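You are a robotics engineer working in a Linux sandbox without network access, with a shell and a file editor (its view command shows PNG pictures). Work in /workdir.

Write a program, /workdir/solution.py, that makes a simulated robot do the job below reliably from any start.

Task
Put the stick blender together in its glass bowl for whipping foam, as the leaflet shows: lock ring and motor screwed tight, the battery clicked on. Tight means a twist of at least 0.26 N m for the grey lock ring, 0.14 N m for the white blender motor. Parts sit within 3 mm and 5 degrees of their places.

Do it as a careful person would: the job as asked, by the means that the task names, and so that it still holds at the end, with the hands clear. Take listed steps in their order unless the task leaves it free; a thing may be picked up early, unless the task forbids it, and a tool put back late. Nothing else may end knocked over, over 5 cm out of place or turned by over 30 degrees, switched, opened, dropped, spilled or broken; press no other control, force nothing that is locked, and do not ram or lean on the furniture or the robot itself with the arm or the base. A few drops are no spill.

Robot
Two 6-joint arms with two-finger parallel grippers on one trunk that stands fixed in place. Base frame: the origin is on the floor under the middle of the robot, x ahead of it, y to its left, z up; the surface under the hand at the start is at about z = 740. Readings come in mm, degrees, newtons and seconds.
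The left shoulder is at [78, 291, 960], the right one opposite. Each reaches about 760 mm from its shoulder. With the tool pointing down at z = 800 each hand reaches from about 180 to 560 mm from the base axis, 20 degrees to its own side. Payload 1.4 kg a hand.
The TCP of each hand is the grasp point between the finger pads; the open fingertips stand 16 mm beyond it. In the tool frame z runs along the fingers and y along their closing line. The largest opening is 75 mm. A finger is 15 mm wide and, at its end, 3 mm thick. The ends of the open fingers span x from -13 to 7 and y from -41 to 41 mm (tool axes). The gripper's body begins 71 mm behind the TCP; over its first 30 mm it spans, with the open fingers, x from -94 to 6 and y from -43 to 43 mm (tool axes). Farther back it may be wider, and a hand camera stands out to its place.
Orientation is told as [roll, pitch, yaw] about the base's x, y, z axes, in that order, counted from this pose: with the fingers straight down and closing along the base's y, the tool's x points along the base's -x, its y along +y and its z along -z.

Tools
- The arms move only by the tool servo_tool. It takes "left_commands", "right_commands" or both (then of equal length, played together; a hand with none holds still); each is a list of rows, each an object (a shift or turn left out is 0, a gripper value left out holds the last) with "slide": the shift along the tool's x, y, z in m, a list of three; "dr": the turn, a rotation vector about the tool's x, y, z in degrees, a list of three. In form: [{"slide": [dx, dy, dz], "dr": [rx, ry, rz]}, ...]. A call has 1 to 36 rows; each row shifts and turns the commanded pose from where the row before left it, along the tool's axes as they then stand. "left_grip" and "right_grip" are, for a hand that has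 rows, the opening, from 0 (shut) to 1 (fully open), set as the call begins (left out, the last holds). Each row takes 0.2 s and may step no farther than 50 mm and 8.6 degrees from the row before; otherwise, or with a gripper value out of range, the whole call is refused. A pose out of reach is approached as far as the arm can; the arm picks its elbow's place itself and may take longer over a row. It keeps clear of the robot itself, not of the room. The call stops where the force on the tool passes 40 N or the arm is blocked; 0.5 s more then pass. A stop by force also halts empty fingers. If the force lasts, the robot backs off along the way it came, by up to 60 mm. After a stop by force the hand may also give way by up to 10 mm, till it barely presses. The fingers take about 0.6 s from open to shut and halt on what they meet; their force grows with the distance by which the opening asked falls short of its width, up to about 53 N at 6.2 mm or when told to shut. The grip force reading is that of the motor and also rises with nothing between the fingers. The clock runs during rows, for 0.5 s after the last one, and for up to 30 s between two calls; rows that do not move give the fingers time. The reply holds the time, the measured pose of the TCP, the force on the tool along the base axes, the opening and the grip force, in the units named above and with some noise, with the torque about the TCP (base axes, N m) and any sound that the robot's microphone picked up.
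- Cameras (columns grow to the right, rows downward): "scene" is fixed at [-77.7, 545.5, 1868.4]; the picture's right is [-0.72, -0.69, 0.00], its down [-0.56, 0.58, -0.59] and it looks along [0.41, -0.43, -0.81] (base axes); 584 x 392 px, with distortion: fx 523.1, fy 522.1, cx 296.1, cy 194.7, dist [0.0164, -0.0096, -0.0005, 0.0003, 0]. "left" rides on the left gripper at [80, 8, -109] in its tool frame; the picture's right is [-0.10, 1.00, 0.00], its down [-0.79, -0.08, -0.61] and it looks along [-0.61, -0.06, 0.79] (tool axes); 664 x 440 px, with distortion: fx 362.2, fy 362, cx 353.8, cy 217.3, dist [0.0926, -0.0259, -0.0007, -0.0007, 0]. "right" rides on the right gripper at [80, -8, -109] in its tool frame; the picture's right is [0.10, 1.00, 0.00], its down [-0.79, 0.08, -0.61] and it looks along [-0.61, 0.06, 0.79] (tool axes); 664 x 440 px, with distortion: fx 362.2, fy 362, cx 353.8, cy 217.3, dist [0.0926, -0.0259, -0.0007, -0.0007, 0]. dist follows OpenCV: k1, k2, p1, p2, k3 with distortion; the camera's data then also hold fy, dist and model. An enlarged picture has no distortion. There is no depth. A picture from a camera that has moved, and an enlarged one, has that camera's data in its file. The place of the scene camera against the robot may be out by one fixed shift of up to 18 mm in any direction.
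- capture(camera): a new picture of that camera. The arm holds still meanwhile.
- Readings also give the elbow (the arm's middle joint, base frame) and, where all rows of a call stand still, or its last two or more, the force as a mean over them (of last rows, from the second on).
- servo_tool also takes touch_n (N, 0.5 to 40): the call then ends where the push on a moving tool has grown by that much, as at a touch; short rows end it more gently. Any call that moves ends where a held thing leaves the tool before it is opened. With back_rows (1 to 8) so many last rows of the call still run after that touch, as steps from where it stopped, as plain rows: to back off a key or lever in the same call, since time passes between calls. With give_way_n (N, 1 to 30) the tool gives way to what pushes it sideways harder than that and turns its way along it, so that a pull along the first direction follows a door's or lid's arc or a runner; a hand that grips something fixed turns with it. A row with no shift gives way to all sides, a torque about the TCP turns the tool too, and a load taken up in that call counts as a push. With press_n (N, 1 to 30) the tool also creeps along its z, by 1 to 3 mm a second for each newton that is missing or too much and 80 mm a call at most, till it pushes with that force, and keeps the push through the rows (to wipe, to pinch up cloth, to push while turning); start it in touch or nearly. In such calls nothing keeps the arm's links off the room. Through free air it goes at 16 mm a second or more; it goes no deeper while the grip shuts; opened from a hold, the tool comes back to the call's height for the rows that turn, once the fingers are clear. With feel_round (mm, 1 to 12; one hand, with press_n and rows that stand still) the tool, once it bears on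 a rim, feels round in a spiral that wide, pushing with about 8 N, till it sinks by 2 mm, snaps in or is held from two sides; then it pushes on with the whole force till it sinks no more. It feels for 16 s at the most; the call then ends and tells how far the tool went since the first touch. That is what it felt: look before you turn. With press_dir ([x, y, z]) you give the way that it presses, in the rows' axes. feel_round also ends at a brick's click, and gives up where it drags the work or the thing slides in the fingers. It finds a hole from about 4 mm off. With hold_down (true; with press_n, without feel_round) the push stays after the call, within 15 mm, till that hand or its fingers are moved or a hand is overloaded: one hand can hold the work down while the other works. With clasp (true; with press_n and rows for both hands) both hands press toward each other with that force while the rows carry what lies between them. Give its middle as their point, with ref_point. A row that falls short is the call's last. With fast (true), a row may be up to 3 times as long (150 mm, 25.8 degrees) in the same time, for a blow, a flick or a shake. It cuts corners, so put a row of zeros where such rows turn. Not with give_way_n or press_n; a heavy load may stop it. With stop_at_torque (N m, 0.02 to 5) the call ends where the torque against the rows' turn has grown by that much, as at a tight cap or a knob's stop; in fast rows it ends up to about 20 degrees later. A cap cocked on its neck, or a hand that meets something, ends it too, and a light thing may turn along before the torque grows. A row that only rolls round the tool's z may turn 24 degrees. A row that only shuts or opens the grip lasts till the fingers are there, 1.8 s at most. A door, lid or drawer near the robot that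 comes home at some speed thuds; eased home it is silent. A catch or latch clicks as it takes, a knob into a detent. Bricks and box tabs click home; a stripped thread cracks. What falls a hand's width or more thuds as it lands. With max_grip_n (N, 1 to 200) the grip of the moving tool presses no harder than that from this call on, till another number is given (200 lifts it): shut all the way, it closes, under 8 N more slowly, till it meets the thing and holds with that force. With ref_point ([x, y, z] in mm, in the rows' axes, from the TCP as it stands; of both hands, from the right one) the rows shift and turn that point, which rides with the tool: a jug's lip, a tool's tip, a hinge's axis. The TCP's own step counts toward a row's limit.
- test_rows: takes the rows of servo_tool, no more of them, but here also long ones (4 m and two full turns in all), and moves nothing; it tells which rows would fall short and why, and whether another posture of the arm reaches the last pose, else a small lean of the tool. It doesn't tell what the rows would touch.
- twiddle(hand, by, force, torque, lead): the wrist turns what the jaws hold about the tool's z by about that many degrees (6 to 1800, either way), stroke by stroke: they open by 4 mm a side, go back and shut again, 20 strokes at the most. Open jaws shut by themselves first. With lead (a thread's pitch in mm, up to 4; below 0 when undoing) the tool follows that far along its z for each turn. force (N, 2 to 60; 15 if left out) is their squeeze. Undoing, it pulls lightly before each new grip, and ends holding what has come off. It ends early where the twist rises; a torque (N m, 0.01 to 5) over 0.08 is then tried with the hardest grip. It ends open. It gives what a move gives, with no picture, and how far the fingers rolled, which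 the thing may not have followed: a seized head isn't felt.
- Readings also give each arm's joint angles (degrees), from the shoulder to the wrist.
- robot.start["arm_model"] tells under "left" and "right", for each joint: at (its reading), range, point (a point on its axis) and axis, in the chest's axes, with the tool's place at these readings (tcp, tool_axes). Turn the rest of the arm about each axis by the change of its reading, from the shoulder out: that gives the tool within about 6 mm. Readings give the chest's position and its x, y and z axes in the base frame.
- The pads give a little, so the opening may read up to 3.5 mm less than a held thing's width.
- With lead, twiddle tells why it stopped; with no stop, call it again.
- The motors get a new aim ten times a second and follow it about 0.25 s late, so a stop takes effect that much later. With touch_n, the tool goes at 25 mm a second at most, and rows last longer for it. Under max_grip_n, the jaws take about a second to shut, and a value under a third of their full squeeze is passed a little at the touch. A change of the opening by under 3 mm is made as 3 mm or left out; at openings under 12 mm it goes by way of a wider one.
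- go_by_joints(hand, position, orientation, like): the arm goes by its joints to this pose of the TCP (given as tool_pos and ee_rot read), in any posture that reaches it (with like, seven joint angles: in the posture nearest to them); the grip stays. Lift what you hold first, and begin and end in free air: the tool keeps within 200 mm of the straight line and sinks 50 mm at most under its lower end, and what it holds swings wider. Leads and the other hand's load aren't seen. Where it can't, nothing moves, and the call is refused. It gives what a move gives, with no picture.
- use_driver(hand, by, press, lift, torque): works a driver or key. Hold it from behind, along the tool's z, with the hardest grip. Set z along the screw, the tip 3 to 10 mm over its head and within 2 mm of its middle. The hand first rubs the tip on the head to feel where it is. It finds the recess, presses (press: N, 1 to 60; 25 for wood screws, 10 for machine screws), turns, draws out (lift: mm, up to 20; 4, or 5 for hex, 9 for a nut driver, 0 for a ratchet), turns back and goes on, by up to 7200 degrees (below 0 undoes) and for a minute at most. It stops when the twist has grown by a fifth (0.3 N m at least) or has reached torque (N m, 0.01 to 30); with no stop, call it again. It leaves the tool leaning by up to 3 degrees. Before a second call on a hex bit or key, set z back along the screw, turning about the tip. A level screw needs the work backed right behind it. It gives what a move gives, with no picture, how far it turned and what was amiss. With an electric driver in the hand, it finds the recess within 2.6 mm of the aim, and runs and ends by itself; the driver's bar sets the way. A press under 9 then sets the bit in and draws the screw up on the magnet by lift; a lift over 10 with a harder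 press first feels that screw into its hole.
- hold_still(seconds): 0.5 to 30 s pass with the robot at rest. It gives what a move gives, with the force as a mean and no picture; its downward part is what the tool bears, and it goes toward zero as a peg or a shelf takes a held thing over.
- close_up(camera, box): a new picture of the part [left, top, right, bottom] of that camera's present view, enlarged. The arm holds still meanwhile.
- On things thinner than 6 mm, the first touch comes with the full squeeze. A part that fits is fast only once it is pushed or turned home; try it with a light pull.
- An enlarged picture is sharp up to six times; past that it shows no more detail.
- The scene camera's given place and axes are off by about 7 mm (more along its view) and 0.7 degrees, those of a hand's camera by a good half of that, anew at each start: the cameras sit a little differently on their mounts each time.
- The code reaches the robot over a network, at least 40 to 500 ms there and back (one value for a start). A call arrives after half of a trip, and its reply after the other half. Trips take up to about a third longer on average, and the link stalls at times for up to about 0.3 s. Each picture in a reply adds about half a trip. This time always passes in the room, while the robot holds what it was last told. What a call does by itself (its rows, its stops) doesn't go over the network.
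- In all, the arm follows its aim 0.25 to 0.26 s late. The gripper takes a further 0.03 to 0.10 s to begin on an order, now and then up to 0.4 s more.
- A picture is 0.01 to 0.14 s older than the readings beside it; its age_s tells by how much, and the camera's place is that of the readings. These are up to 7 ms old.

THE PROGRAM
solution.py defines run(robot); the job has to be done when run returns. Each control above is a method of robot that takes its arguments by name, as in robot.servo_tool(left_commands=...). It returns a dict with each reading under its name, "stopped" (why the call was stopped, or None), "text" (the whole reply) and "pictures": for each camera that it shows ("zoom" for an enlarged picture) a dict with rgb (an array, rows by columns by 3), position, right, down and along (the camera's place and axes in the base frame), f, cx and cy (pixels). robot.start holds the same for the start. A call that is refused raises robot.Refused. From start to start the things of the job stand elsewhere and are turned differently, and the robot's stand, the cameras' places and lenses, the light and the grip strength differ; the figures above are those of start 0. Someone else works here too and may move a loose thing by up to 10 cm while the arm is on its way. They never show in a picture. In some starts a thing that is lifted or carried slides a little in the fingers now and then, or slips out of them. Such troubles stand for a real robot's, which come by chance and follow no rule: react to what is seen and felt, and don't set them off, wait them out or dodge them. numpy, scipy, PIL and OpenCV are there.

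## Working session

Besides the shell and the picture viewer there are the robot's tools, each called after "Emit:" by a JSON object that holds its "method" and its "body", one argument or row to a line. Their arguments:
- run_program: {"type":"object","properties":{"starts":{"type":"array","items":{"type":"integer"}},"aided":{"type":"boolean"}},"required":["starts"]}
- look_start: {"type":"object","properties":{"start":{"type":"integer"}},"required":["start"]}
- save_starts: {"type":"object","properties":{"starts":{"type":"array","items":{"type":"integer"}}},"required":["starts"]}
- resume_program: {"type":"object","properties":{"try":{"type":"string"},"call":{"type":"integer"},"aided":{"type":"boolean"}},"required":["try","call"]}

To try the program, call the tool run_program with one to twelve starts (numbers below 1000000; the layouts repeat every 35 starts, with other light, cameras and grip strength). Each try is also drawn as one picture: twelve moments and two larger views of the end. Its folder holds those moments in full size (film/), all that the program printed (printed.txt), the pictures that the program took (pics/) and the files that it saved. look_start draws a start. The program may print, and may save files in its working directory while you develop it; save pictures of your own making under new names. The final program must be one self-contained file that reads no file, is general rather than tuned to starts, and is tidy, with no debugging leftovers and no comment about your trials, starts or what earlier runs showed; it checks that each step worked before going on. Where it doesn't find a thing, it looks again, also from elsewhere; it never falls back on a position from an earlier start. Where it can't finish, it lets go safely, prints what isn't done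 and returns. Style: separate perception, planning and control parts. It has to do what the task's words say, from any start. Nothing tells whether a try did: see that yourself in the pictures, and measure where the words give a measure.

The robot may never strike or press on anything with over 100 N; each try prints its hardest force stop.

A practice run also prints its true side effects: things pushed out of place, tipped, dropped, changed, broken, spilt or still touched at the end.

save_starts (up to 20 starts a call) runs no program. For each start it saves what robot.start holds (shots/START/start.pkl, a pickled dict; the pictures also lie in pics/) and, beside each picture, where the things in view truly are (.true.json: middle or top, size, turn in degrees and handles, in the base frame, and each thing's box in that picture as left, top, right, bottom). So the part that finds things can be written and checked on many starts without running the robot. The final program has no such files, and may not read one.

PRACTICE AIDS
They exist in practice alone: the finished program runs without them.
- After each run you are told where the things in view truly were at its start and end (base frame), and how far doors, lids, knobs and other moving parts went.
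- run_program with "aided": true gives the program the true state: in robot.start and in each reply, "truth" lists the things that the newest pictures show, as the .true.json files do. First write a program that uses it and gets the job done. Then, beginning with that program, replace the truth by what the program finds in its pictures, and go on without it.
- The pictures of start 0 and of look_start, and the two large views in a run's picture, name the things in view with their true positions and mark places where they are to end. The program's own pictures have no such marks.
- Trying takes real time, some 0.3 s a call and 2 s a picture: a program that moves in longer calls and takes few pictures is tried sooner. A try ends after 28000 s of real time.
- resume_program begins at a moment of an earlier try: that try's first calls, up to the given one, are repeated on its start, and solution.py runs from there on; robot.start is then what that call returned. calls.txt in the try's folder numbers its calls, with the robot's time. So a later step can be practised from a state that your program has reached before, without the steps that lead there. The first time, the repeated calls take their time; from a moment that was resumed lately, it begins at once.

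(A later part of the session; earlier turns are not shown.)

View /workdir/v/a.jpg

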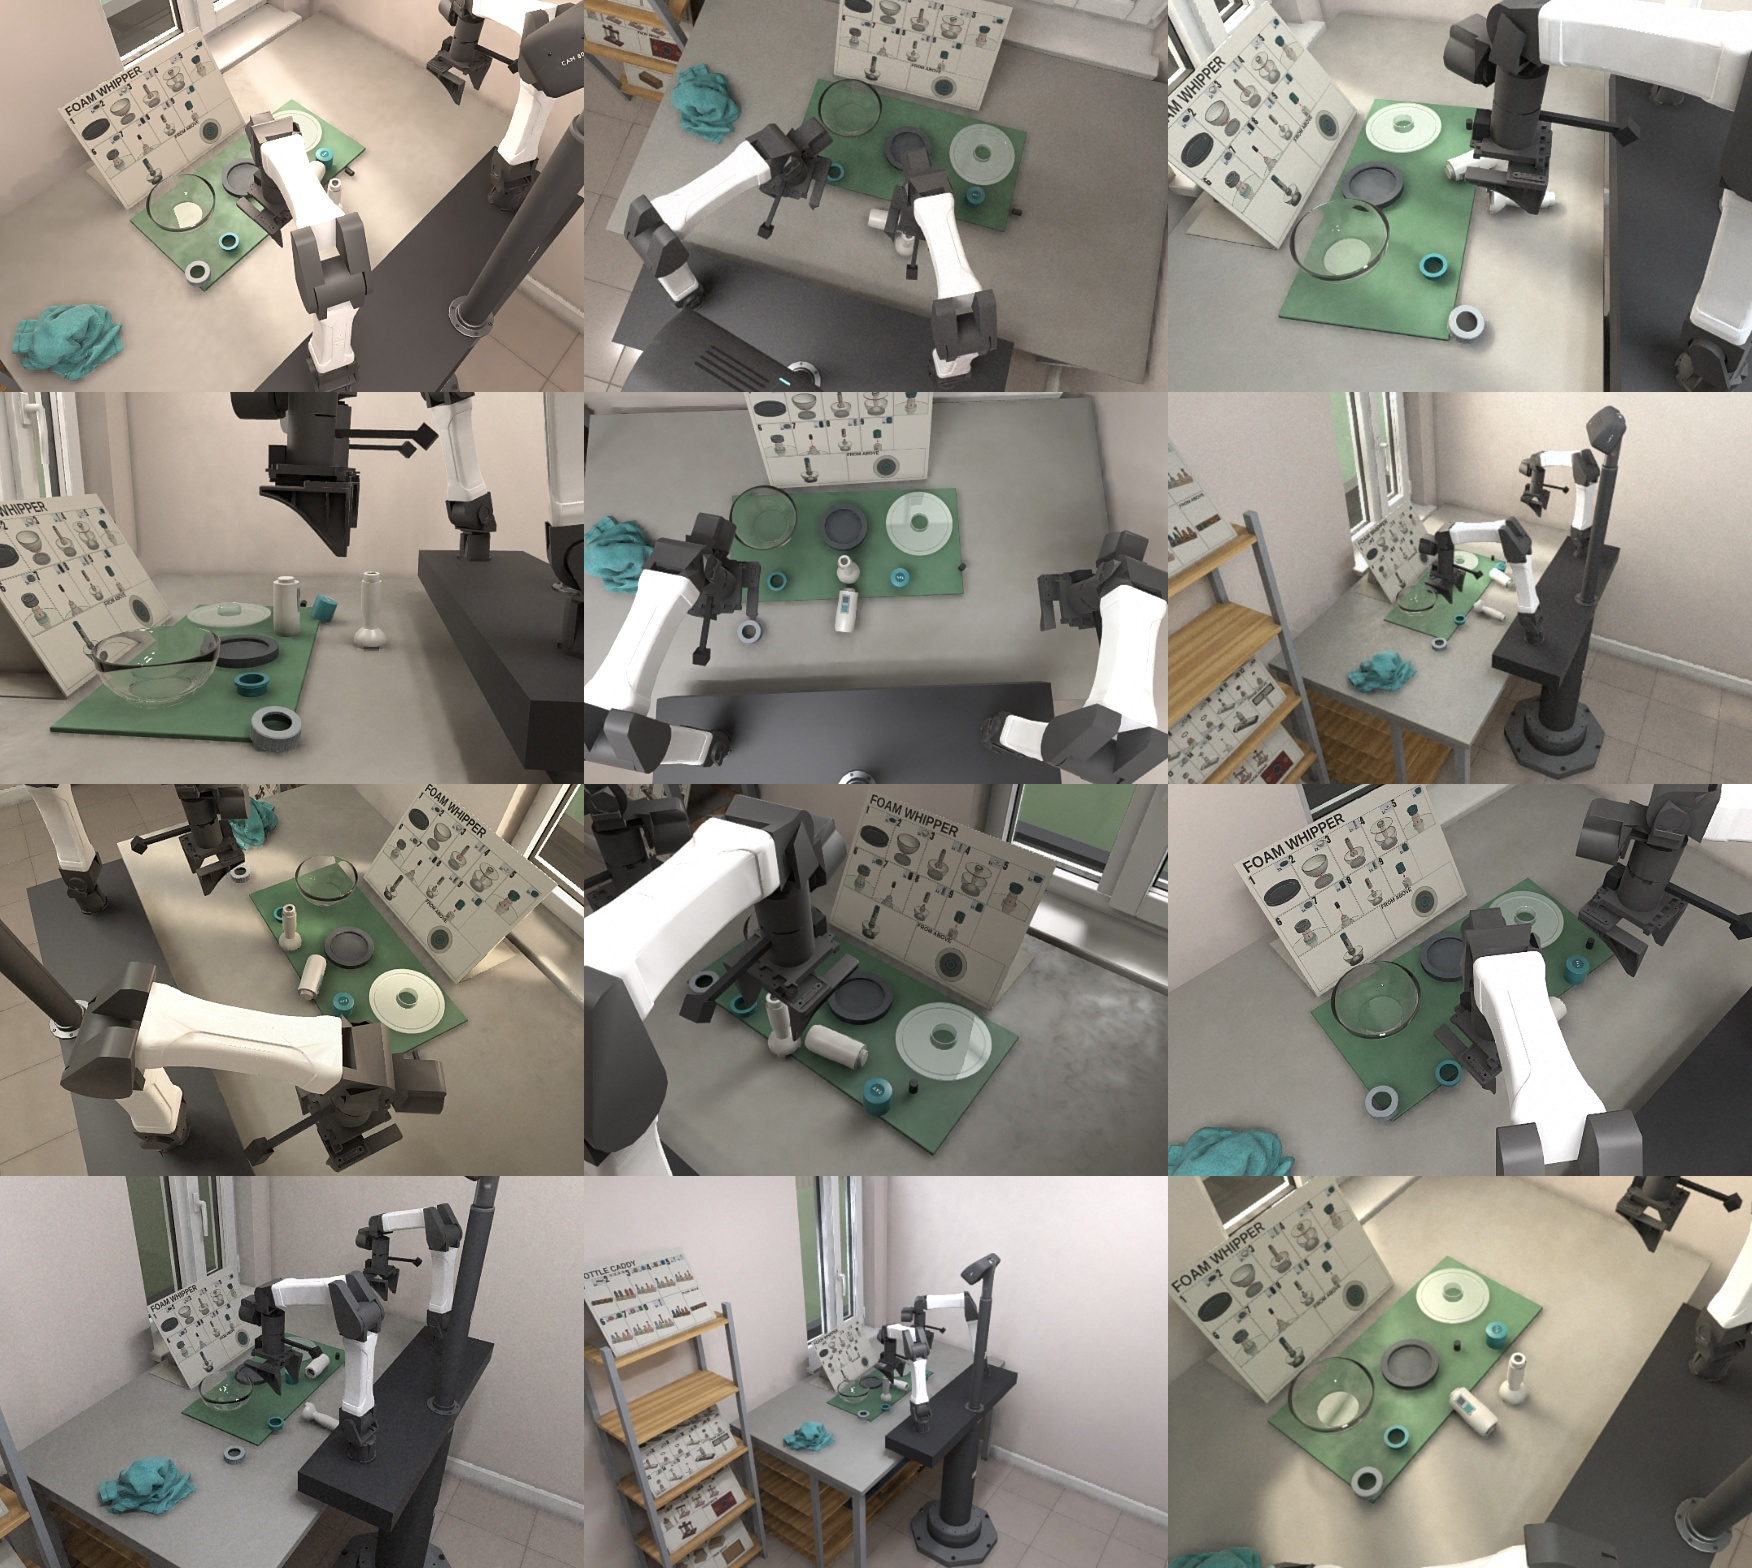

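```bash
cd /workdir && cat > tab.py <<'E'
import json,glob,pickle,sys
T={}
for s in range(38):
    th={}
    for c in ['scene','left','right']:
        for t in json.load(open(f'shots/{s}/pics/000_{c}.true.json'))['things']:
            th[t['name']]=t
    T[s]=th
names=sorted({n for s in T for n in T[s]})
if __name__=='__main__':
  print(names)
  for s in range(35):
    o=f'{s:2d} '
    for n in ['white blender foot','white blender motor']:
        t=T[s].get(n)
        o+= f"{str([int(x) for x in t['centre']]):18s} y{t['yaw']:5.0f} t{t['tilt']:3.0f} {t['foot_top_z']} | " if t else ' '*48
    d=pickle.load(open(f'shots/{s}/start.pkl','rb'))
    o+=str([int(x) for x in d['left_tool_pos']])+str([int(x) for x in d['right_tool_pos']])+str(d['chest position'])+ ' f%d %d'%(d['pictures']['left']['f'],d['pictures']['scene']['f'])+str([int(x) for x in d['pictures']['scene']['position']])
    print(o)
E
python3 tab.py
cat > solution.py <<'E'
import numpy as np
def run(robot):
    r=robot.close_up(camera='scene',box=[240,0,480,230])
    r=robot.close_up(camera='scene',box=[260,15,370,125])
    r=robot.close_up(camera='scene',box=[355,50,465,160])
    r=robot.close_up(camera='scene',box=[255,75,365,185])
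    print(r['text'])
E
```

```text
['black drive coupling', 'bowl stand', 'clear splash lid', 'green parts board', 'grey lock ring', 'small glass bowl', 'teal battery pack', 'teal shaft bush', 'teal t-shirt', 'white blender foot', 'white blender motor']
 0 [370, -59, 806]    y  -40 t  0 [740.0, 872.0] | [466, -79, 772]    y  107 t 91 [747.0, 798.0] | [292, 165, 1003][275, -441, 965][0.0, -0.0, 959.9] f362 523[-77, 545, 1868]
 1 [333, -143, 806]   y   84 t  0 [740.0, 872.0] | [377, -87, 764]    y -176 t 91 [729.0, 800.0] | [313, 118, 989][299, -148, 965][0.0, -0.1, 960.0] f362 523[89, -147, 2079]
 2 [327, -42, 763]    y -114 t 96 [723.0, 803.0] | [442, -112, 772]   y   39 t 91 [747.0, 798.0] | [305, 136, 992][265, -454, 965][-0.1, -0.1, 960.1] f362 474[315, 580, 1486]
 3 [285, -49, 806]    y  140 t  0 [740.0, 872.0] | [440, -75, 802]    y  -90 t  0 [748.0, 856.0] | [327, 224, 966][319, -100, 966][0.0, 0.1, 959.9] f362 523[297, 858, 1054]
 4 [451, 14, 814]     y  124 t  0 [748.0, 880.0] | [352, 20, 768]     y -100 t 84 [735.0, 801.0] | [324, 227, 966][278, -428, 964][0.0, 0.2, 960.2] f362 408[220, -62, 1793]
 5 [304, 122, 763]    y   78 t 97 [714.0, 811.0] | [351, -107, 768]   y -112 t 95 [731.0, 804.0] | [359, 312, 966][287, -413, 965][-0.0, -0.1, 960.0] f362 523[-323, 1613, 2108]
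 6 [466, 50, 814]     y  130 t  0 [748.0, 880.0] | [457, -84, 772]    y  146 t 92 [743.0, 802.0] | [300, 151, 965][271, -440, 962][-0.1, 0.1, 960.0] f362 415[183, -543, 1595]
 7 [428, -85, 814]    y  122 t  0 [748.0, 880.0] | [468, -178, 772]   y  -76 t 91 [747.0, 798.0] | [318, 100, 966][329, -219, 1029][0.1, 0.1, 960.0] f362 523[83, -543, 1534]
 8 [500, -96, 814]    y  168 t  0 [748.0, 880.0] | [400, -104, 764]   y -172 t 91 [735.0, 793.0] | [319, 97, 966][292, -161, 1030][0.2, 0.3, 960.0] f362 497[133, 321, 1606]
 9 [262, 121, 763]    y  -90 t 96 [723.0, 802.0] | [418, -117, 772]   y  -83 t 91 [747.0, 798.0] | [296, 263, 966][293, -404, 964][-0.1, -0.0, 960.0] f362 523[-315, 1227, 1728]
10 [432, 48, 814]     y  -90 t  0 [748.0, 880.0] | [443, -79, 772]    y    5 t 91 [747.0, 798.0] | [302, 140, 966][308, -128, 1008][0.2, -0.1, 960.1] f362 523[-916, 1929, 2224]
11 [365, -98, 806]    y   75 t  0 [740.0, 872.0] | [403, -1, 768]     y -103 t 85 [731.0, 805.0] | [257, 462, 966][262, -460, 966][-0.1, 0.1, 960.0] f362 523[116, 438, 1683]
12 [447, 9, 814]      y   93 t  0 [748.0, 880.0] | [379, -83, 767]    y  119 t 95 [734.0, 799.0] | [283, 178, 1000][280, -430, 965][-0.0, -0.2, 960.1] f362 431[299, 158, 1794]
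13 [342, -39, 763]    y   99 t 97 [714.0, 811.0] | [433, -147, 772]   y  -23 t 91 [747.0, 798.0] | [309, 124, 967][312, -118, 992][0.1, -0.2, 959.7] f362 442[248, -280, 1676]
14 [300, -68, 763]    y  -52 t 96 [715.0, 810.0] | [314, 29, 764]     y -123 t 91 [730.0, 798.0] | [321, 232, 966][291, -409, 999][-0.1, -0.1, 960.0] f362 445[145, 619, 1522]
15 [349, -120, 763]   y  -95 t 97 [714.0, 811.0] | [464, -225, 802]   y  -95 t  0 [748.0, 856.0] | [279, 428, 963][234, -489, 984][-0.1, 0.2, 960.0] f362 523[-345, 1967, 1318]
16 [420, 1, 814]      y  -85 t  0 [748.0, 880.0] | [372, -80, 771]    y -179 t100 [738.0, 804.0] | [314, 112, 966][299, -148, 966][-0.1, -0.1, 960.2] f362 523[31, -220, 2036]
17 [498, -88, 814]    y   71 t  0 [748.0, 880.0] | [308, -205, 764]   y -168 t 91 [732.0, 796.0] | [324, 89, 966][326, -223, 966][-0.0, 0.0, 960.1] f362 507[339, -255, 1735]
18 [392, 70, 814]     y  -77 t  0 [748.0, 880.0] | [317, -133, 764]   y  -77 t 91 [735.0, 794.0] | [304, 140, 966][257, -94, 1023][-0.0, 0.0, 959.8] f362 523[-33, 873, 1610]
19 [450, 21, 814]     y  -74 t  0 [748.0, 880.0] | [263, -124, 764]   y  -19 t 91 [729.0, 800.0] | [349, 184, 966][307, -131, 967][-0.1, -0.0, 960.1] f362 495[178, -110, 1728]
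20 [404, -14, 763]    y   66 t 97 [714.0, 811.0] | [515, -131, 772]   y  -55 t 91 [747.0, 798.0] | [300, 145, 1010][267, -453, 966][-0.0, -0.0, 960.0] f362 439[372, 634, 1480]
21 [476, -20, 814]    y  -17 t  0 [748.0, 880.0] | [316, 81, 764]     y    7 t 91 [729.0, 800.0] | [321, 233, 966][280, -427, 964][0.0, 0.0, 959.9] f362 441[331, 735, 1342]
22 [465, 5, 814]      y    2 t  0 [748.0, 880.0] | [344, -141, 764]   y  151 t 91 [733.0, 795.0] | [306, 132, 1016][301, -145, 1025][-0.0, -0.1, 959.8] f362 464[278, -581, 1567]
23 [356, -96, 763]    y  -95 t 96 [715.0, 811.0] | [490, -175, 802]   y  -90 t  0 [748.0, 856.0] | [307, 129, 966][248, -473, 991][0.1, -0.1, 960.0] f362 523[315, -635, 1626]
24 [403, 38, 806]     y   41 t  0 [740.0, 872.0] | [457, -136, 772]   y   64 t 92 [743.0, 801.0] | [300, 145, 966][310, -124, 990][-0.2, -0.0, 960.0] f362 508[43, -646, 1403]
25 [303, 79, 763]     y  -98 t 96 [715.0, 811.0] | [430, -26, 772]    y  -25 t 91 [744.0, 801.0] | [304, 136, 1020][306, -132, 966][0.0, -0.1, 960.0] f362 483[78, 589, 1405]
26 [357, 182, 763]    y -114 t 97 [714.0, 811.0] | [462, 25, 772]     y  -24 t 91 [747.0, 798.0] | [348, 190, 966][320, -100, 967][-0.1, 0.0, 960.2] f362 523[-24, -564, 1888]
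27 [303, -49, 763]    y  -96 t 97 [714.0, 811.0] | [369, 73, 770]     y  167 t 99 [738.0, 803.0] | [255, 463, 1017][303, -141, 1024][0.0, -0.1, 960.0] f362 471[215, 122, 1812]
28 [385, -23, 814]    y  -14 t  0 [748.0, 880.0] | [409, 80, 772]     y  -51 t 91 [747.0, 798.0] | [349, 187, 965][322, -90, 966][-0.0, -0.0, 959.9] f362 523[-192, 1037, 1184]
29 [388, -50, 814]    y  176 t  0 [748.0, 880.0] | [386, -186, 772]   y  -90 t 91 [743.0, 801.0] | [283, 422, 997][331, -215, 966][0.1, 0.0, 960.1] f362 450[201, -673, 1519]
30 [398, 81, 806]     y  111 t  0 [740.0, 872.0] | [465, -73, 772]    y -109 t 91 [747.0, 798.0] | [332, 216, 966][279, -431, 995][-0.1, -0.0, 960.2] f362 516[319, -178, 1829]
31 [466, 2, 814]      y   82 t  0 [748.0, 880.0] | [400, -128, 764]   y -143 t 91 [735.0, 793.0] | [304, 143, 966][290, -165, 1001][0.2, 0.1, 960.0] f362 523[358, -236, 1744]
32 [400, -141, 814]   y  117 t  0 [748.0, 880.0] | [439, -217, 802]   y  -89 t  0 [748.0, 856.0] | [285, 418, 1005][225, -496, 992][-0.0, 0.0, 960.3] f362 523[-155, -600, 1369]
33 [393, -130, 814]   y  -20 t  0 [748.0, 880.0] | [394, -235, 772]   y  -54 t 91 [747.0, 798.0] | [270, 47, 966][344, -192, 966][-0.1, 0.1, 960.0] f362 450[112, -594, 1543]
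34 [492, 160, 814]    y  -91 t  0 [748.0, 880.0] | [478, 82, 772]     y  -40 t 91 [747.0, 798.0] | [218, 501, 1007][271, -36, 995][0.2, 0.0, 960.1] f362 522[245, 668, 1602]
```

Emit:
{"method": "run_program", "body": {
  "starts": [7],
  "aided": true
}}

```text
start 7: the program ran to its end; ended at 2 s after 4 calls; force stops 0; side effects: none; picture: runs/003_start7/film.png
truly, at the start (base frame, mm): bowl stand middle [594.0, -128.0, 756.0], turned -3.0 degrees; small glass bowl middle [609.0, 78.0, 784.0], turned -90.0 degrees; white blender foot middle [428.0, -85.0, 814.0], turned 122.0 degrees; clear splash lid middle [607.0, -312.0, 762.0], turned -90.0 degrees; teal shaft bush middle [441.0, 34.0, 757.0], turned 21.0 degrees; black drive coupling middle [491.0, -326.0, 760.0], turned -50.0 degrees; grey lock ring middle [432.0, 137.0, 758.0], turned 162.0 degrees; white blender motor middle [468.0, -178.0, 772.0], turned -76.0 degrees; teal battery pack middle [434.0, -293.0, 769.0], turned 88.0 degrees; green parts board middle [563.0, -116.0, 744.0], turned -90.0 degrees
truly, at the end (base frame, mm): bowl stand middle [594.0, -128.0, 756.0], turned -3.0 degrees; small glass bowl middle [609.0, 78.0, 784.0], turned -90.0 degrees; white blender foot middle [428.0, -85.0, 814.0], turned 122.0 degrees; clear splash lid middle [607.0, -312.0, 762.0], turned -90.0 degrees; teal shaft bush middle [441.0, 34.0, 757.0], turned 21.0 degrees; black drive coupling middle [491.0, -326.0, 760.0], turned -50.0 degrees; grey lock ring middle [432.0, 137.0, 758.0], turned 162.0 degrees; white blender motor middle [468.0, -178.0, 772.0], turned -76.0 degrees; teal battery pack middle [434.0, -293.0, 769.0], turned 88.0 degrees; green parts board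 middle [563.0, -116.0, 744.0], turned -90.0 degrees
3.56 times; it has an f, cx and cy of its own
```

```bash
cd /workdir && ls -R runs/003_start7; cat runs/003_start7/printed.txt runs/003_start7/calls.txt; cat runs/003_start7/pics/*zoom*.json | head -c 1500;  python3 -c "
import cv2,glob,numpy as np
fs=sorted(glob.glob('runs/003_start7/pics/*zoom*.png'))
ims=[cv2.imread(f) for f in fs]; print([i.shape for i in ims])
ims=[cv2.resize(i,(800,800),interpolation=cv2.INTER_CUBIC) for i in ims]
cv2.imwrite('v/a.png',np.vstack([np.hstack(ims[:2]),np.hstack(ims[2:4])]))
"
```

```text
runs/003_start7:
calls.txt
film
film.png
pics
printed.txt
solution.py

runs/003_start7/film:
00_0s.png
01_0s.png
02_0s.png
03_0s.png
04_0s.png
05_0s.png
06_2s.png
07_2s.png
08_2s.png
09_2s.png
10_2s.png
11_2s.png

runs/003_start7/pics:
000_left.json
000_left.png
000_right.json
000_right.png
000_scene.json
000_scene.png
001_zoom.json
001_zoom.png
002_zoom.json
002_zoom.png
003_zoom.json
003_zoom.png
004_zoom.json
004_zoom.png
3.56 times; it has an f, cx and cy of its own
1 0.2 s close_up
2 0.9 s close_up
3 1.5 s close_up
4 2.1 s close_up
{"position": [83.0, -543.9, 1534.9], "right": [0.6068, -0.7949, 0.0], "down": [-0.5862, -0.4475, -0.6754], "along": [0.5368, 0.4098, -0.7375], "f": 890.8, "cx": 183.4, "cy": 331.1, "age_s": 0.02}{"position": [83.0, -543.9, 1534.9], "right": [0.6068, -0.7949, 0.0], "down": [-0.5862, -0.4475, -0.6754], "along": [0.5368, 0.4098, -0.7375], "f": 1865.0, "cx": 224.6, "cy": 640.2, "age_s": 0.04}{"position": [83.0, -543.9, 1534.9], "right": [0.6068, -0.7949, 0.0], "down": [-0.5862, -0.4475, -0.6754], "along": [0.5368, 0.4098, -0.7375], "f": 1860.9, "cx": -112.4, "cy": 514.7, "age_s": 0.023}{"position": [83.0, -543.9, 1534.9], "right": [0.6068, -0.7949, 0.0], "down": [-0.5862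, -0.4475, -0.6754], "along": [0.5368, 0.4098, -0.7375], "f": 1860.9, "cx": 242.4, "cy": 426.0, "age_s": 0.026}[(391, 584, 3), (391, 584, 3), (391, 584, 3), (391, 584, 3)]
```

View /workdir/v/a.png

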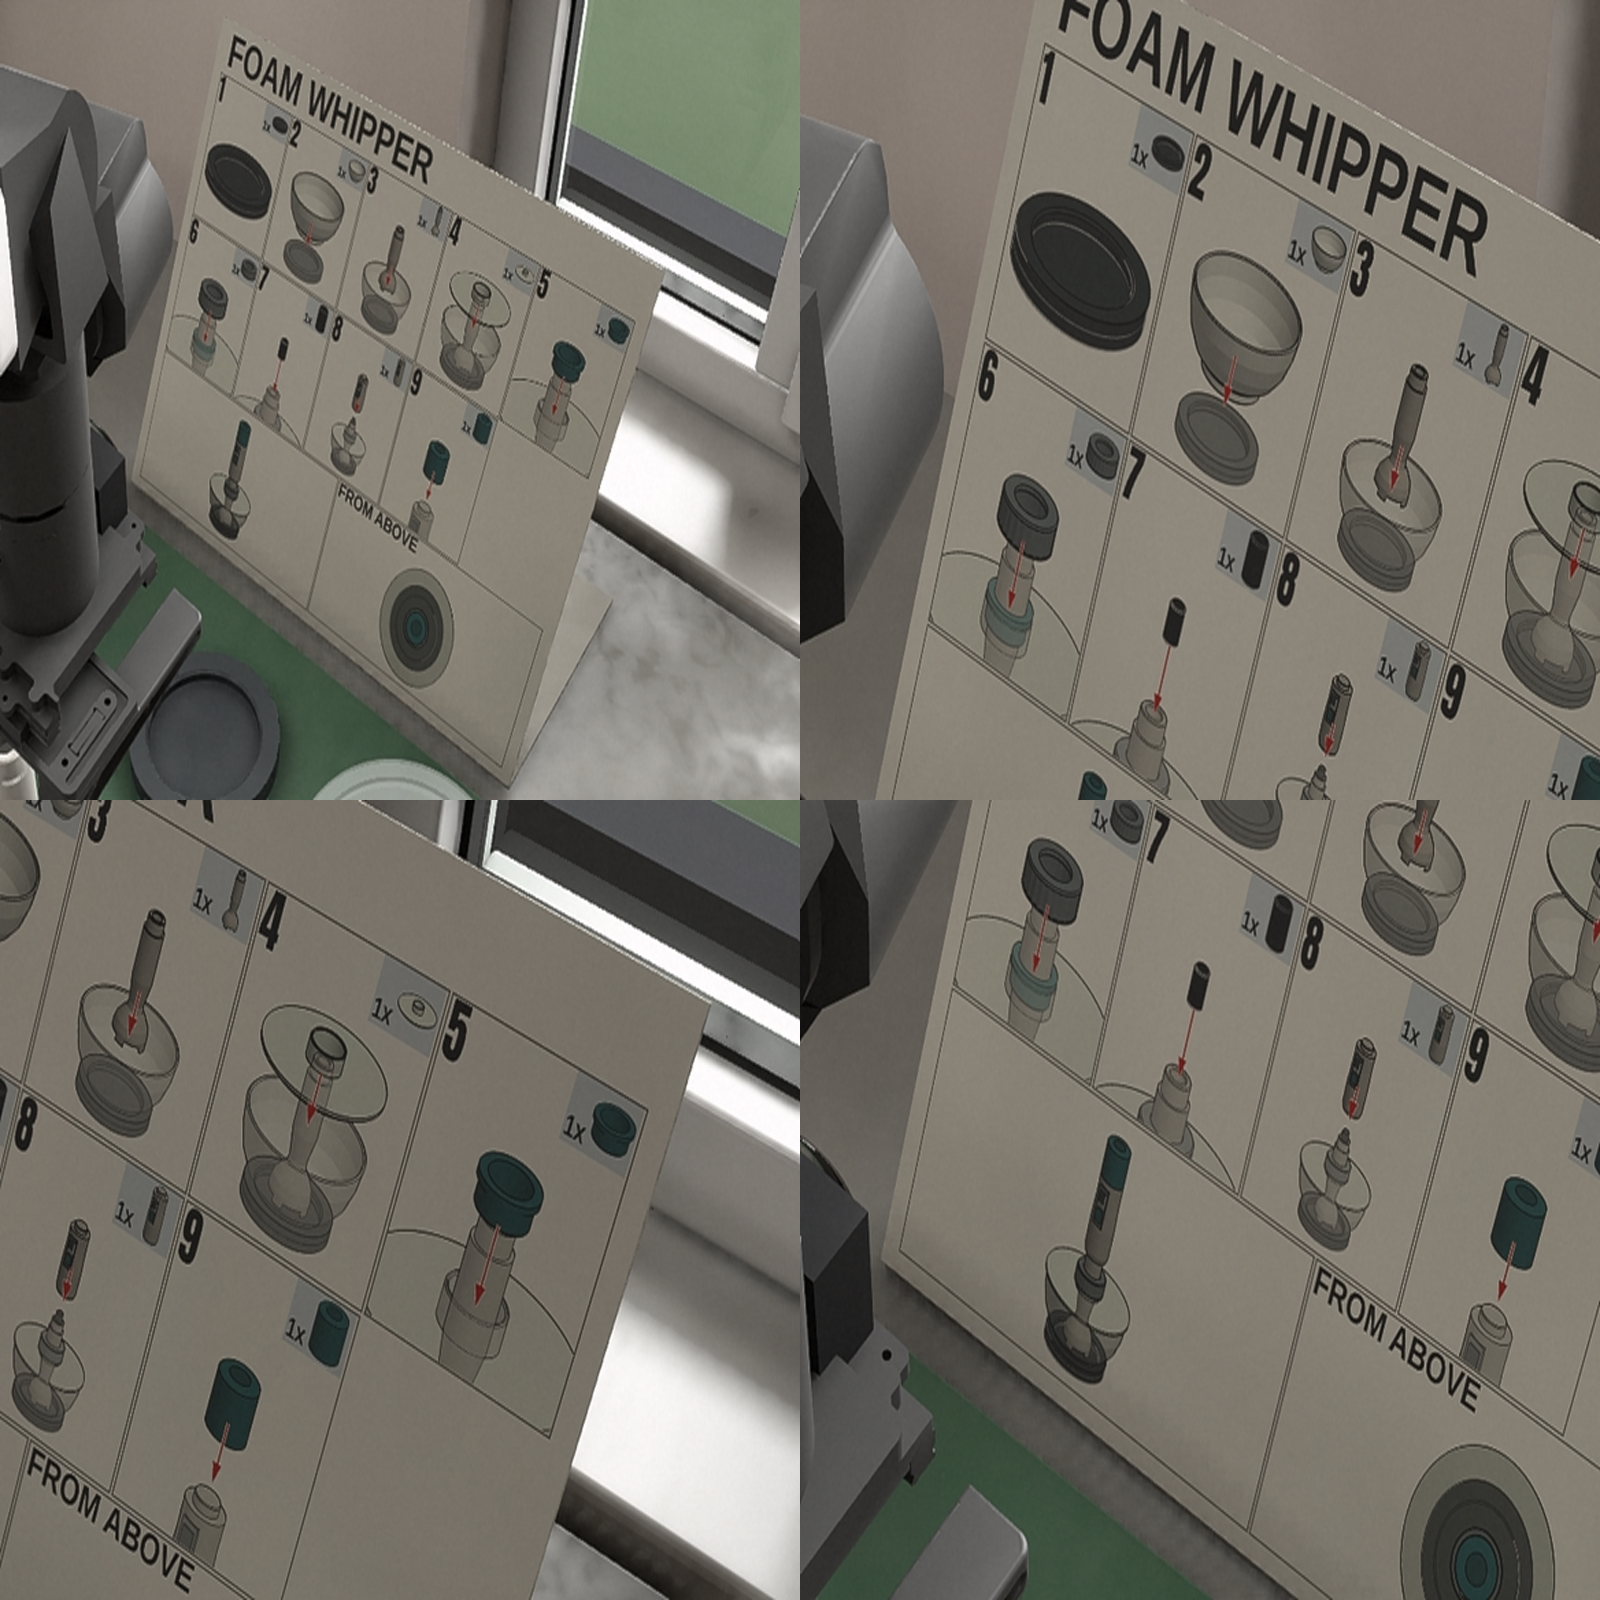

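View /workdir/runs/003_start7/film.png

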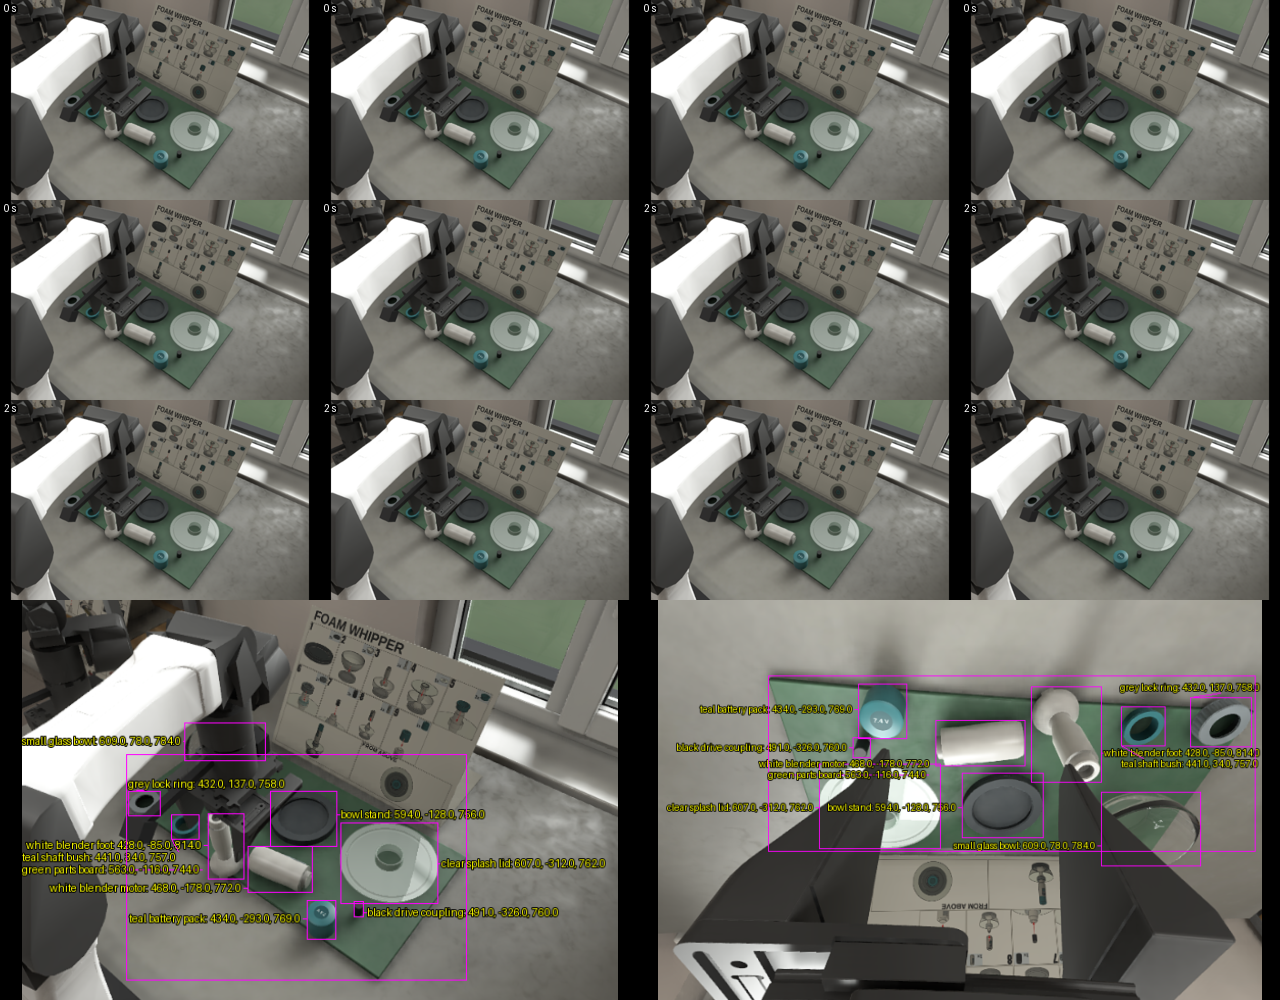

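```bash
cd /workdir
cat > kin0.py <<'E'
import pickle,numpy as np
from scipy.spatial.transform import Rotation as Ro
np.set_printoptions(precision=2,suppress=True,linewidth=170)
for s in (0,1,2):
  d=pickle.load(open(f'shots/{s}/start.pkl','rb'))
  for h in ('left','right'):
    m=d['arm_model'][h]
    q=np.array([0,0,0,90,0,90,0.])
    R=np.eye(3);t=np.zeros(3)
    print(s,h)
    for i in range(7):
        p=R@np.array(m['point'][i])+t; a=R@np.array(m['axis'][i])
        if s==0: print(i,p,a)
        if np.linalg.norm(a)<.5: continue
        Q=Ro.from_rotvec(a/np.linalg.norm(a)*np.radians(q[i]-m['at'][i])).as_matrix()
        R=Q@R; t=Q@(t-p)+p
    print('tcp',R@np.array(m['tcp'])+t, (R@np.array(m['tool_axes']).T).T.ravel())
E
python3 kin0.py
cat > solution.py <<'E'
import numpy as np
def run(robot):
    for t in robot.start['truth']:
        print(t)
    p=robot.start['pictures']['scene']
    tr=robot.start['truth']
    print(type(tr))
    done=set()
    for t in (tr if isinstance(tr,list) else tr['things']):
        if 'size' not in t or 'board' in t['name'] or t['name'] in done: continue
        done.add(t['name'])
        d=np.array(t['centre'])-p['position']
        z=d@p['along']; u=p['cx']+p['f']*(d@p['right'])/z; v=p['cy']+p['f']*(d@p['down'])/z
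        s=max(33,0.7*p['f']*max(t['size'][2],t['size'][0]/1.3)/z)
        try:
            r=robot.close_up(camera='scene',box=[max(0,u-s*1.49),max(0,v-s),min(584,u+s*1.49),min(392,v+s)])
            print(t['name'],r['text'],r.keys())
        except Exception as e: print(e)
E
```

```text
0 left
0 [ 60.  300.  -40.9] [ 0.  0. -1.]
1 [ 79.99 299.94   0.  ] [0. 1. 0.]
2 [ 79.99 299.94  -0.  ] [0. 0. 0.]
3 [ 80.   299.98 264.01] [ 0.  1. -0.]
4 [325.07 299.98 323.99] [ 0.  1. -0.]
5 [399.04 299.95 363.41] [ 0. -0.  1.]
6 [434.37 299.99 323.9 ] [-1.  0.  0.]
tcp [565.39 299.95 279.93] [-0. -0. -1.  0.  1. -0.  1. -0. -0.]
0 right
0 [  60.  -300.   -40.9] [0. 0. 1.]
1 [  80. -300.    0.] [0. 1. 0.]
2 [  80. -300.    0.] [0. 0. 0.]
3 [  80.06 -299.98  263.97] [ 0.  1. -0.]
4 [ 325.03 -299.93  323.98] [ 0.  1. -0.]
5 [ 399.08 -300.01  363.45] [-0.  0. -1.]
6 [ 434.34 -300.02  323.96] [ 1. -0. -0.]
tcp [ 565.31 -300.06  279.9 ] [-0.  0. -1.  0.  1. -0.  1. -0. -0.]
1 left
tcp [565.33 299.94 279.91] [-0.  0. -1. -0.  1.  0.  1. -0. -0.]
1 right
tcp [ 565.29 -300.01  280.02] [ 0.  0. -1.  0.  1.  0.  1.  0.  0.]
2 left
tcp [565.28 299.94 280.11] [ 0.  0. -1. -0.  1.  0.  1.  0.  0.]
2 right
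tcp [ 565.27 -299.97  280.04] [ 0. -0. -1. -0.  1. -0.  1.  0.  0.]
```

Emit:
{"method": "run_program", "body": {
  "starts": [3,21],
  "aided": true
}}

```text
start 3: the program ran to its end; ended at 1 s after 9 calls; force stops 0; side effects: none; picture: runs/004_start3/film.png
truly, at the start (base frame, mm): bowl stand middle [500.0, 48.0, 756.0], turned 2.0 degrees; small glass bowl middle [575.0, 215.0, 784.0], turned -90.0 degrees; white blender foot middle [285.0, -49.0, 806.0], turned 140.0 degrees; clear splash lid middle [575.0, -175.0, 762.0], turned -90.0 degrees; teal shaft bush middle [452.0, 192.0, 757.0], turned -90.0 degrees; black drive coupling middle [433.0, -300.0, 748.0], turned -180.0 degrees; grey lock ring middle [399.0, 311.0, 756.0], turned -91.0 degrees; white blender motor middle [440.0, -75.0, 802.0], turned -90.0 degrees; teal battery pack middle [378.0, -195.0, 768.0], turned 121.0 degrees; green parts board middle [530.0, 20.0, 744.0], turned -90.0 degrees
truly, at the end (base frame, mm): bowl stand middle [500.0, 48.0, 756.0], turned 2.0 degrees; small glass bowl middle [575.0, 215.0, 784.0], turned -90.0 degrees; white blender foot middle [285.0, -49.0, 806.0], turned 140.0 degrees; clear splash lid middle [575.0, -175.0, 762.0], turned -90.0 degrees; teal shaft bush middle [452.0, 192.0, 757.0], turned -90.0 degrees; black drive coupling middle [433.0, -300.0, 748.0], turned -180.0 degrees; grey lock ring middle [399.0, 311.0, 756.0], turned -91.0 degrees; white blender motor middle [440.0, -75.0, 802.0], turned -90.0 degrees; teal battery pack middle [378.0, -195.0, 768.0], turned 121.0 degrees; green parts board middle [530.0, 20.0, 744.0], turned -90.0 degrees
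lid', 'centre': [575.0, -175.0, 762.0], 'size': [174.0, 174.0, 28.0], 'yaw': -90.0, 'tilt': 0, 'foot_top_z': [748.0, 776.0]}
{'name': 'teal shaft bush', 'centre': [452.0, 192.0, 757.0], 'size': [49.0, 49.0, 18.0], 'yaw': -90.0, 'tilt': 0, 'foot_top_z': [748.0, 766.0]}
{'name': 'black drive coupling', 'centre': [433.0, -300.0, 748.0], 'size': [16.0, 16.0, 24.0], 'yaw': -180.0, 'tilt': 90, 'foot_top_z': [739.0, 757.0]}
{'name': 'grey lock ring', 'centre': [399.0, 311.0, 756.0], 'size': [59.0, 59.0, 20.0], 'yaw': -91.0, 'tilt': 13, 'foot_top_z': [737.0, 775.0]}
{'name': 'white blender motor', 'centre': [440.0, -75.0, 802.0], 'size': [49.0, 49.0, 108.0], 'yaw': -90.0, 'tilt': 0, 'foot_top_z': [748.0, 856.0]}
{'name': 'teal battery pack', 'centre': [378.0, -195.0, 768.0], 'size': [47.0, 47.0, 42.0], 'yaw': 121.0, 'tilt': 20, 'foot_top_z': [737.0, 799.0]}
{'name': 'green parts board', 'centre': [530.0, 20.0, 744.0], 'size': [600.0, 290.0, 8.0], 'yaw': -90.0, 'tilt': 0, 'foot_top_z': [740.0, 748.0]}
<class 'list'>
bowl stand 4.81 times; it has an f, cx and cy of its own dict_keys(['stopped', 'text', '4.81 times; it has an f, cx and cy of its own', 'truth', 'pictures'])
small glass bowl 2.95 times; it has an f, cx and cy of its own dict_keys(['stopped', 'text', '2.95 times; it has an f, cx and cy of its own', 'truth', 'pictures'])
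white blender foot 3.77 times; it has an f, cx and cy of its own dict_keys(['stopped', 'text', '3.77 times; it has an f, cx and cy of its own', 'truth', 'pictures'])
clear splash lid 4.37 times; it has an f, cx and cy of its own dict_keys(['stopped', 'text', '4.37 times; it has an f, cx and cy of its own', 'truth', 'pictures'])
teal shaft bush 5.93 times; it has an f, cx and cy of its own dict_keys(['stopped', 'text', '5.93 times; it has an f, cx and cy of its own', 'truth', 'pictures'])
black drive coupling 5.92 times; it has an f, cx and cy of its own dict_keys(['stopped', 'text', '5.92 times; it has an f, cx and cy of its own', 'truth', 'pictures'])
grey lock ring 5.93 times; it has an f, cx and cy of its own dict_keys(['stopped', 'text', '5.93 times; it has an f, cx and cy of its own', 'truth', 'pictures'])
white blender motor 4.82 times; it has an f, cx and cy of its own dict_keys(['stopped', 'text', '4.82 times; it has an f, cx and cy of its own', 'truth', 'pictures'])
teal battery pack 5.92 times; it has an f, cx and cy of its own dict_keys(['stopped', 'text', '5.92 times; it has an f, cx and cy of its own', 'truth', 'pictures'])

start 21: the program ran to its end; ended at 1 s after 8 calls; force stops 0; side effects: none; picture: runs/004_start21/film.png
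truly, at the start (base frame, mm): bowl stand middle [635.0, 44.0, 756.0], turned 11.0 degrees; small glass bowl middle [625.0, 215.0, 784.0], turned -90.0 degrees; white blender foot middle [476.0, -20.0, 814.0], turned -17.0 degrees; clear splash lid middle [625.0, -175.0, 762.0], turned -90.0 degrees; teal shaft bush middle [457.0, 235.0, 757.0], turned 28.0 degrees; grey lock ring middle [479.0, 343.0, 754.0], turned 17.0 degrees; white blender motor middle [316.0, 81.0, 764.0], turned 7.0 degrees; teal battery pack middle [483.0, -155.0, 769.0], turned -90.0 degrees; green parts board middle [580.0, 20.0, 744.0], turned -90.0 degrees
truly, at the end (base frame, mm): bowl stand middle [635.0, 44.0, 756.0], turned 11.0 degrees; small glass bowl middle [625.0, 215.0, 784.0], turned -90.0 degrees; white blender foot middle [476.0, -20.0, 814.0], turned -17.0 degrees; clear splash lid middle [625.0, -175.0, 762.0], turned -90.0 degrees; teal shaft bush middle [457.0, 235.0, 757.0], turned 28.0 degrees; black drive coupling middle [507.0, -229.0, 760.0], turned 109.0 degrees; grey lock ring middle [479.0, 343.0, 754.0], turned 17.0 degrees; white blender motor middle [316.0, 81.0, 764.0], turned 7.0 degrees; teal battery pack middle [483.0, -155.0, 769.0], turned -90.0 degrees; green parts board middle [580.0, 20.0, 744.0], turned -90.0 degrees
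764.0]}
{'name': 'small glass bowl', 'centre': [625.0, 215.0, 784.0], 'size': [168.0, 165.0, 73.0], 'yaw': -90.0, 'tilt': 0, 'foot_top_z': [748.0, 821.0]}
{'name': 'white blender foot', 'centre': [476.0, -20.0, 814.0], 'size': [58.0, 58.0, 132.0], 'yaw': -17.0, 'tilt': 0, 'foot_top_z': [748.0, 880.0]}
{'name': 'clear splash lid', 'centre': [625.0, -175.0, 762.0], 'size': [174.0, 174.0, 28.0], 'yaw': -90.0, 'tilt': 0, 'foot_top_z': [748.0, 776.0]}
{'name': 'teal shaft bush', 'centre': [457.0, 235.0, 757.0], 'size': [49.0, 49.0, 18.0], 'yaw': 28.0, 'tilt': 0, 'foot_top_z': [748.0, 766.0]}
{'name': 'grey lock ring', 'centre': [479.0, 343.0, 754.0], 'size': [59.0, 59.0, 20.0], 'yaw': 17.0, 'tilt': 9, 'foot_top_z': [739.0, 770.0]}
{'name': 'white blender motor', 'centre': [316.0, 81.0, 764.0], 'size': [49.0, 49.0, 108.0], 'yaw': 7.0, 'tilt': 91, 'foot_top_z': [729.0, 800.0]}
{'name': 'teal battery pack', 'centre': [483.0, -155.0, 769.0], 'size': [47.0, 47.0, 42.0], 'yaw': -90.0, 'tilt': 0, 'foot_top_z': [748.0, 790.0]}
{'name': 'green parts board', 'centre': [580.0, 20.0, 744.0], 'size': [600.0, 290.0, 8.0], 'yaw': -90.0, 'tilt': 0, 'foot_top_z': [740.0, 748.0]}
<class 'list'>
bowl stand 5.92 times; it has an f, cx and cy of its own dict_keys(['stopped', 'text', '5.92 times; it has an f, cx and cy of its own', 'truth', 'pictures'])
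small glass bowl 3.89 times; it has an f, cx and cy of its own dict_keys(['stopped', 'text', '3.89 times; it has an f, cx and cy of its own', 'truth', 'pictures'])
white blender foot 4.47 times; it has an f, cx and cy of its own dict_keys(['stopped', 'text', '4.47 times; it has an f, cx and cy of its own', 'truth', 'pictures'])
clear splash lid 5.25 times; it has an f, cx and cy of its own dict_keys(['stopped', 'text', '5.25 times; it has an f, cx and cy of its own', 'truth', 'pictures'])
teal shaft bush 5.93 times; it has an f, cx and cy of its own dict_keys(['stopped', 'text', '5.93 times; it has an f, cx and cy of its own', 'truth', 'pictures'])
grey lock ring 5.93 times; it has an f, cx and cy of its own dict_keys(['stopped', 'text', '5.93 times; it has an f, cx and cy of its own', 'truth', 'pictures'])
white blender motor 5.02 times; it has an f, cx and cy of its own dict_keys(['stopped', 'text', '5.02 times; it has an f, cx and cy of its own', 'truth', 'pictures'])
teal battery pack 5.92 times; it has an f, cx and cy of its own dict_keys(['stopped', 'text', '5.92 times; it has an f, cx and cy of its own', 'truth', 'pictures'])
```

```bash
cd /workdir && cat > mos.py <<'E'
#!/usr/bin/env python3
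import cv2,sys,numpy as np,os
def mosaic(fs,cols=3,w=584,out='v/a.jpg',label=True):
    ims=[]
    for f in fs:
        i=cv2.imread(f) if isinstance(f,str) else f
        i=cv2.resize(i,(w,int(w*i.shape[0]/i.shape[1])),interpolation=cv2.INTER_AREA if w<i.shape[1] else cv2.INTER_CUBIC)
        if label and isinstance(f,str): cv2.putText(i,os.path.basename(f)[:-4],(3,13),0,.45,(0,0,255),1)
        ims.append(i)
    h=max(i.shape[0] for i in ims)
    ims=[np.pad(i,((0,h-i.shape[0]),(0,0),(0,0))) for i in ims]
    while len(ims)%cols: ims.append(ims[0]*0)
    cv2.imwrite(out,np.vstack([np.hstack(ims[k:k+cols]) for k in range(0,len(ims),cols)]),[cv2.IMWRITE_JPEG_QUALITY,93])
if __name__=='__main__':
    mosaic(sys.argv[3:],int(sys.argv[1]),int(sys.argv[2]))
E
python3 mos.py 3 584 runs/004_start3/pics/*zoom.png
```

```text
(no output)
```

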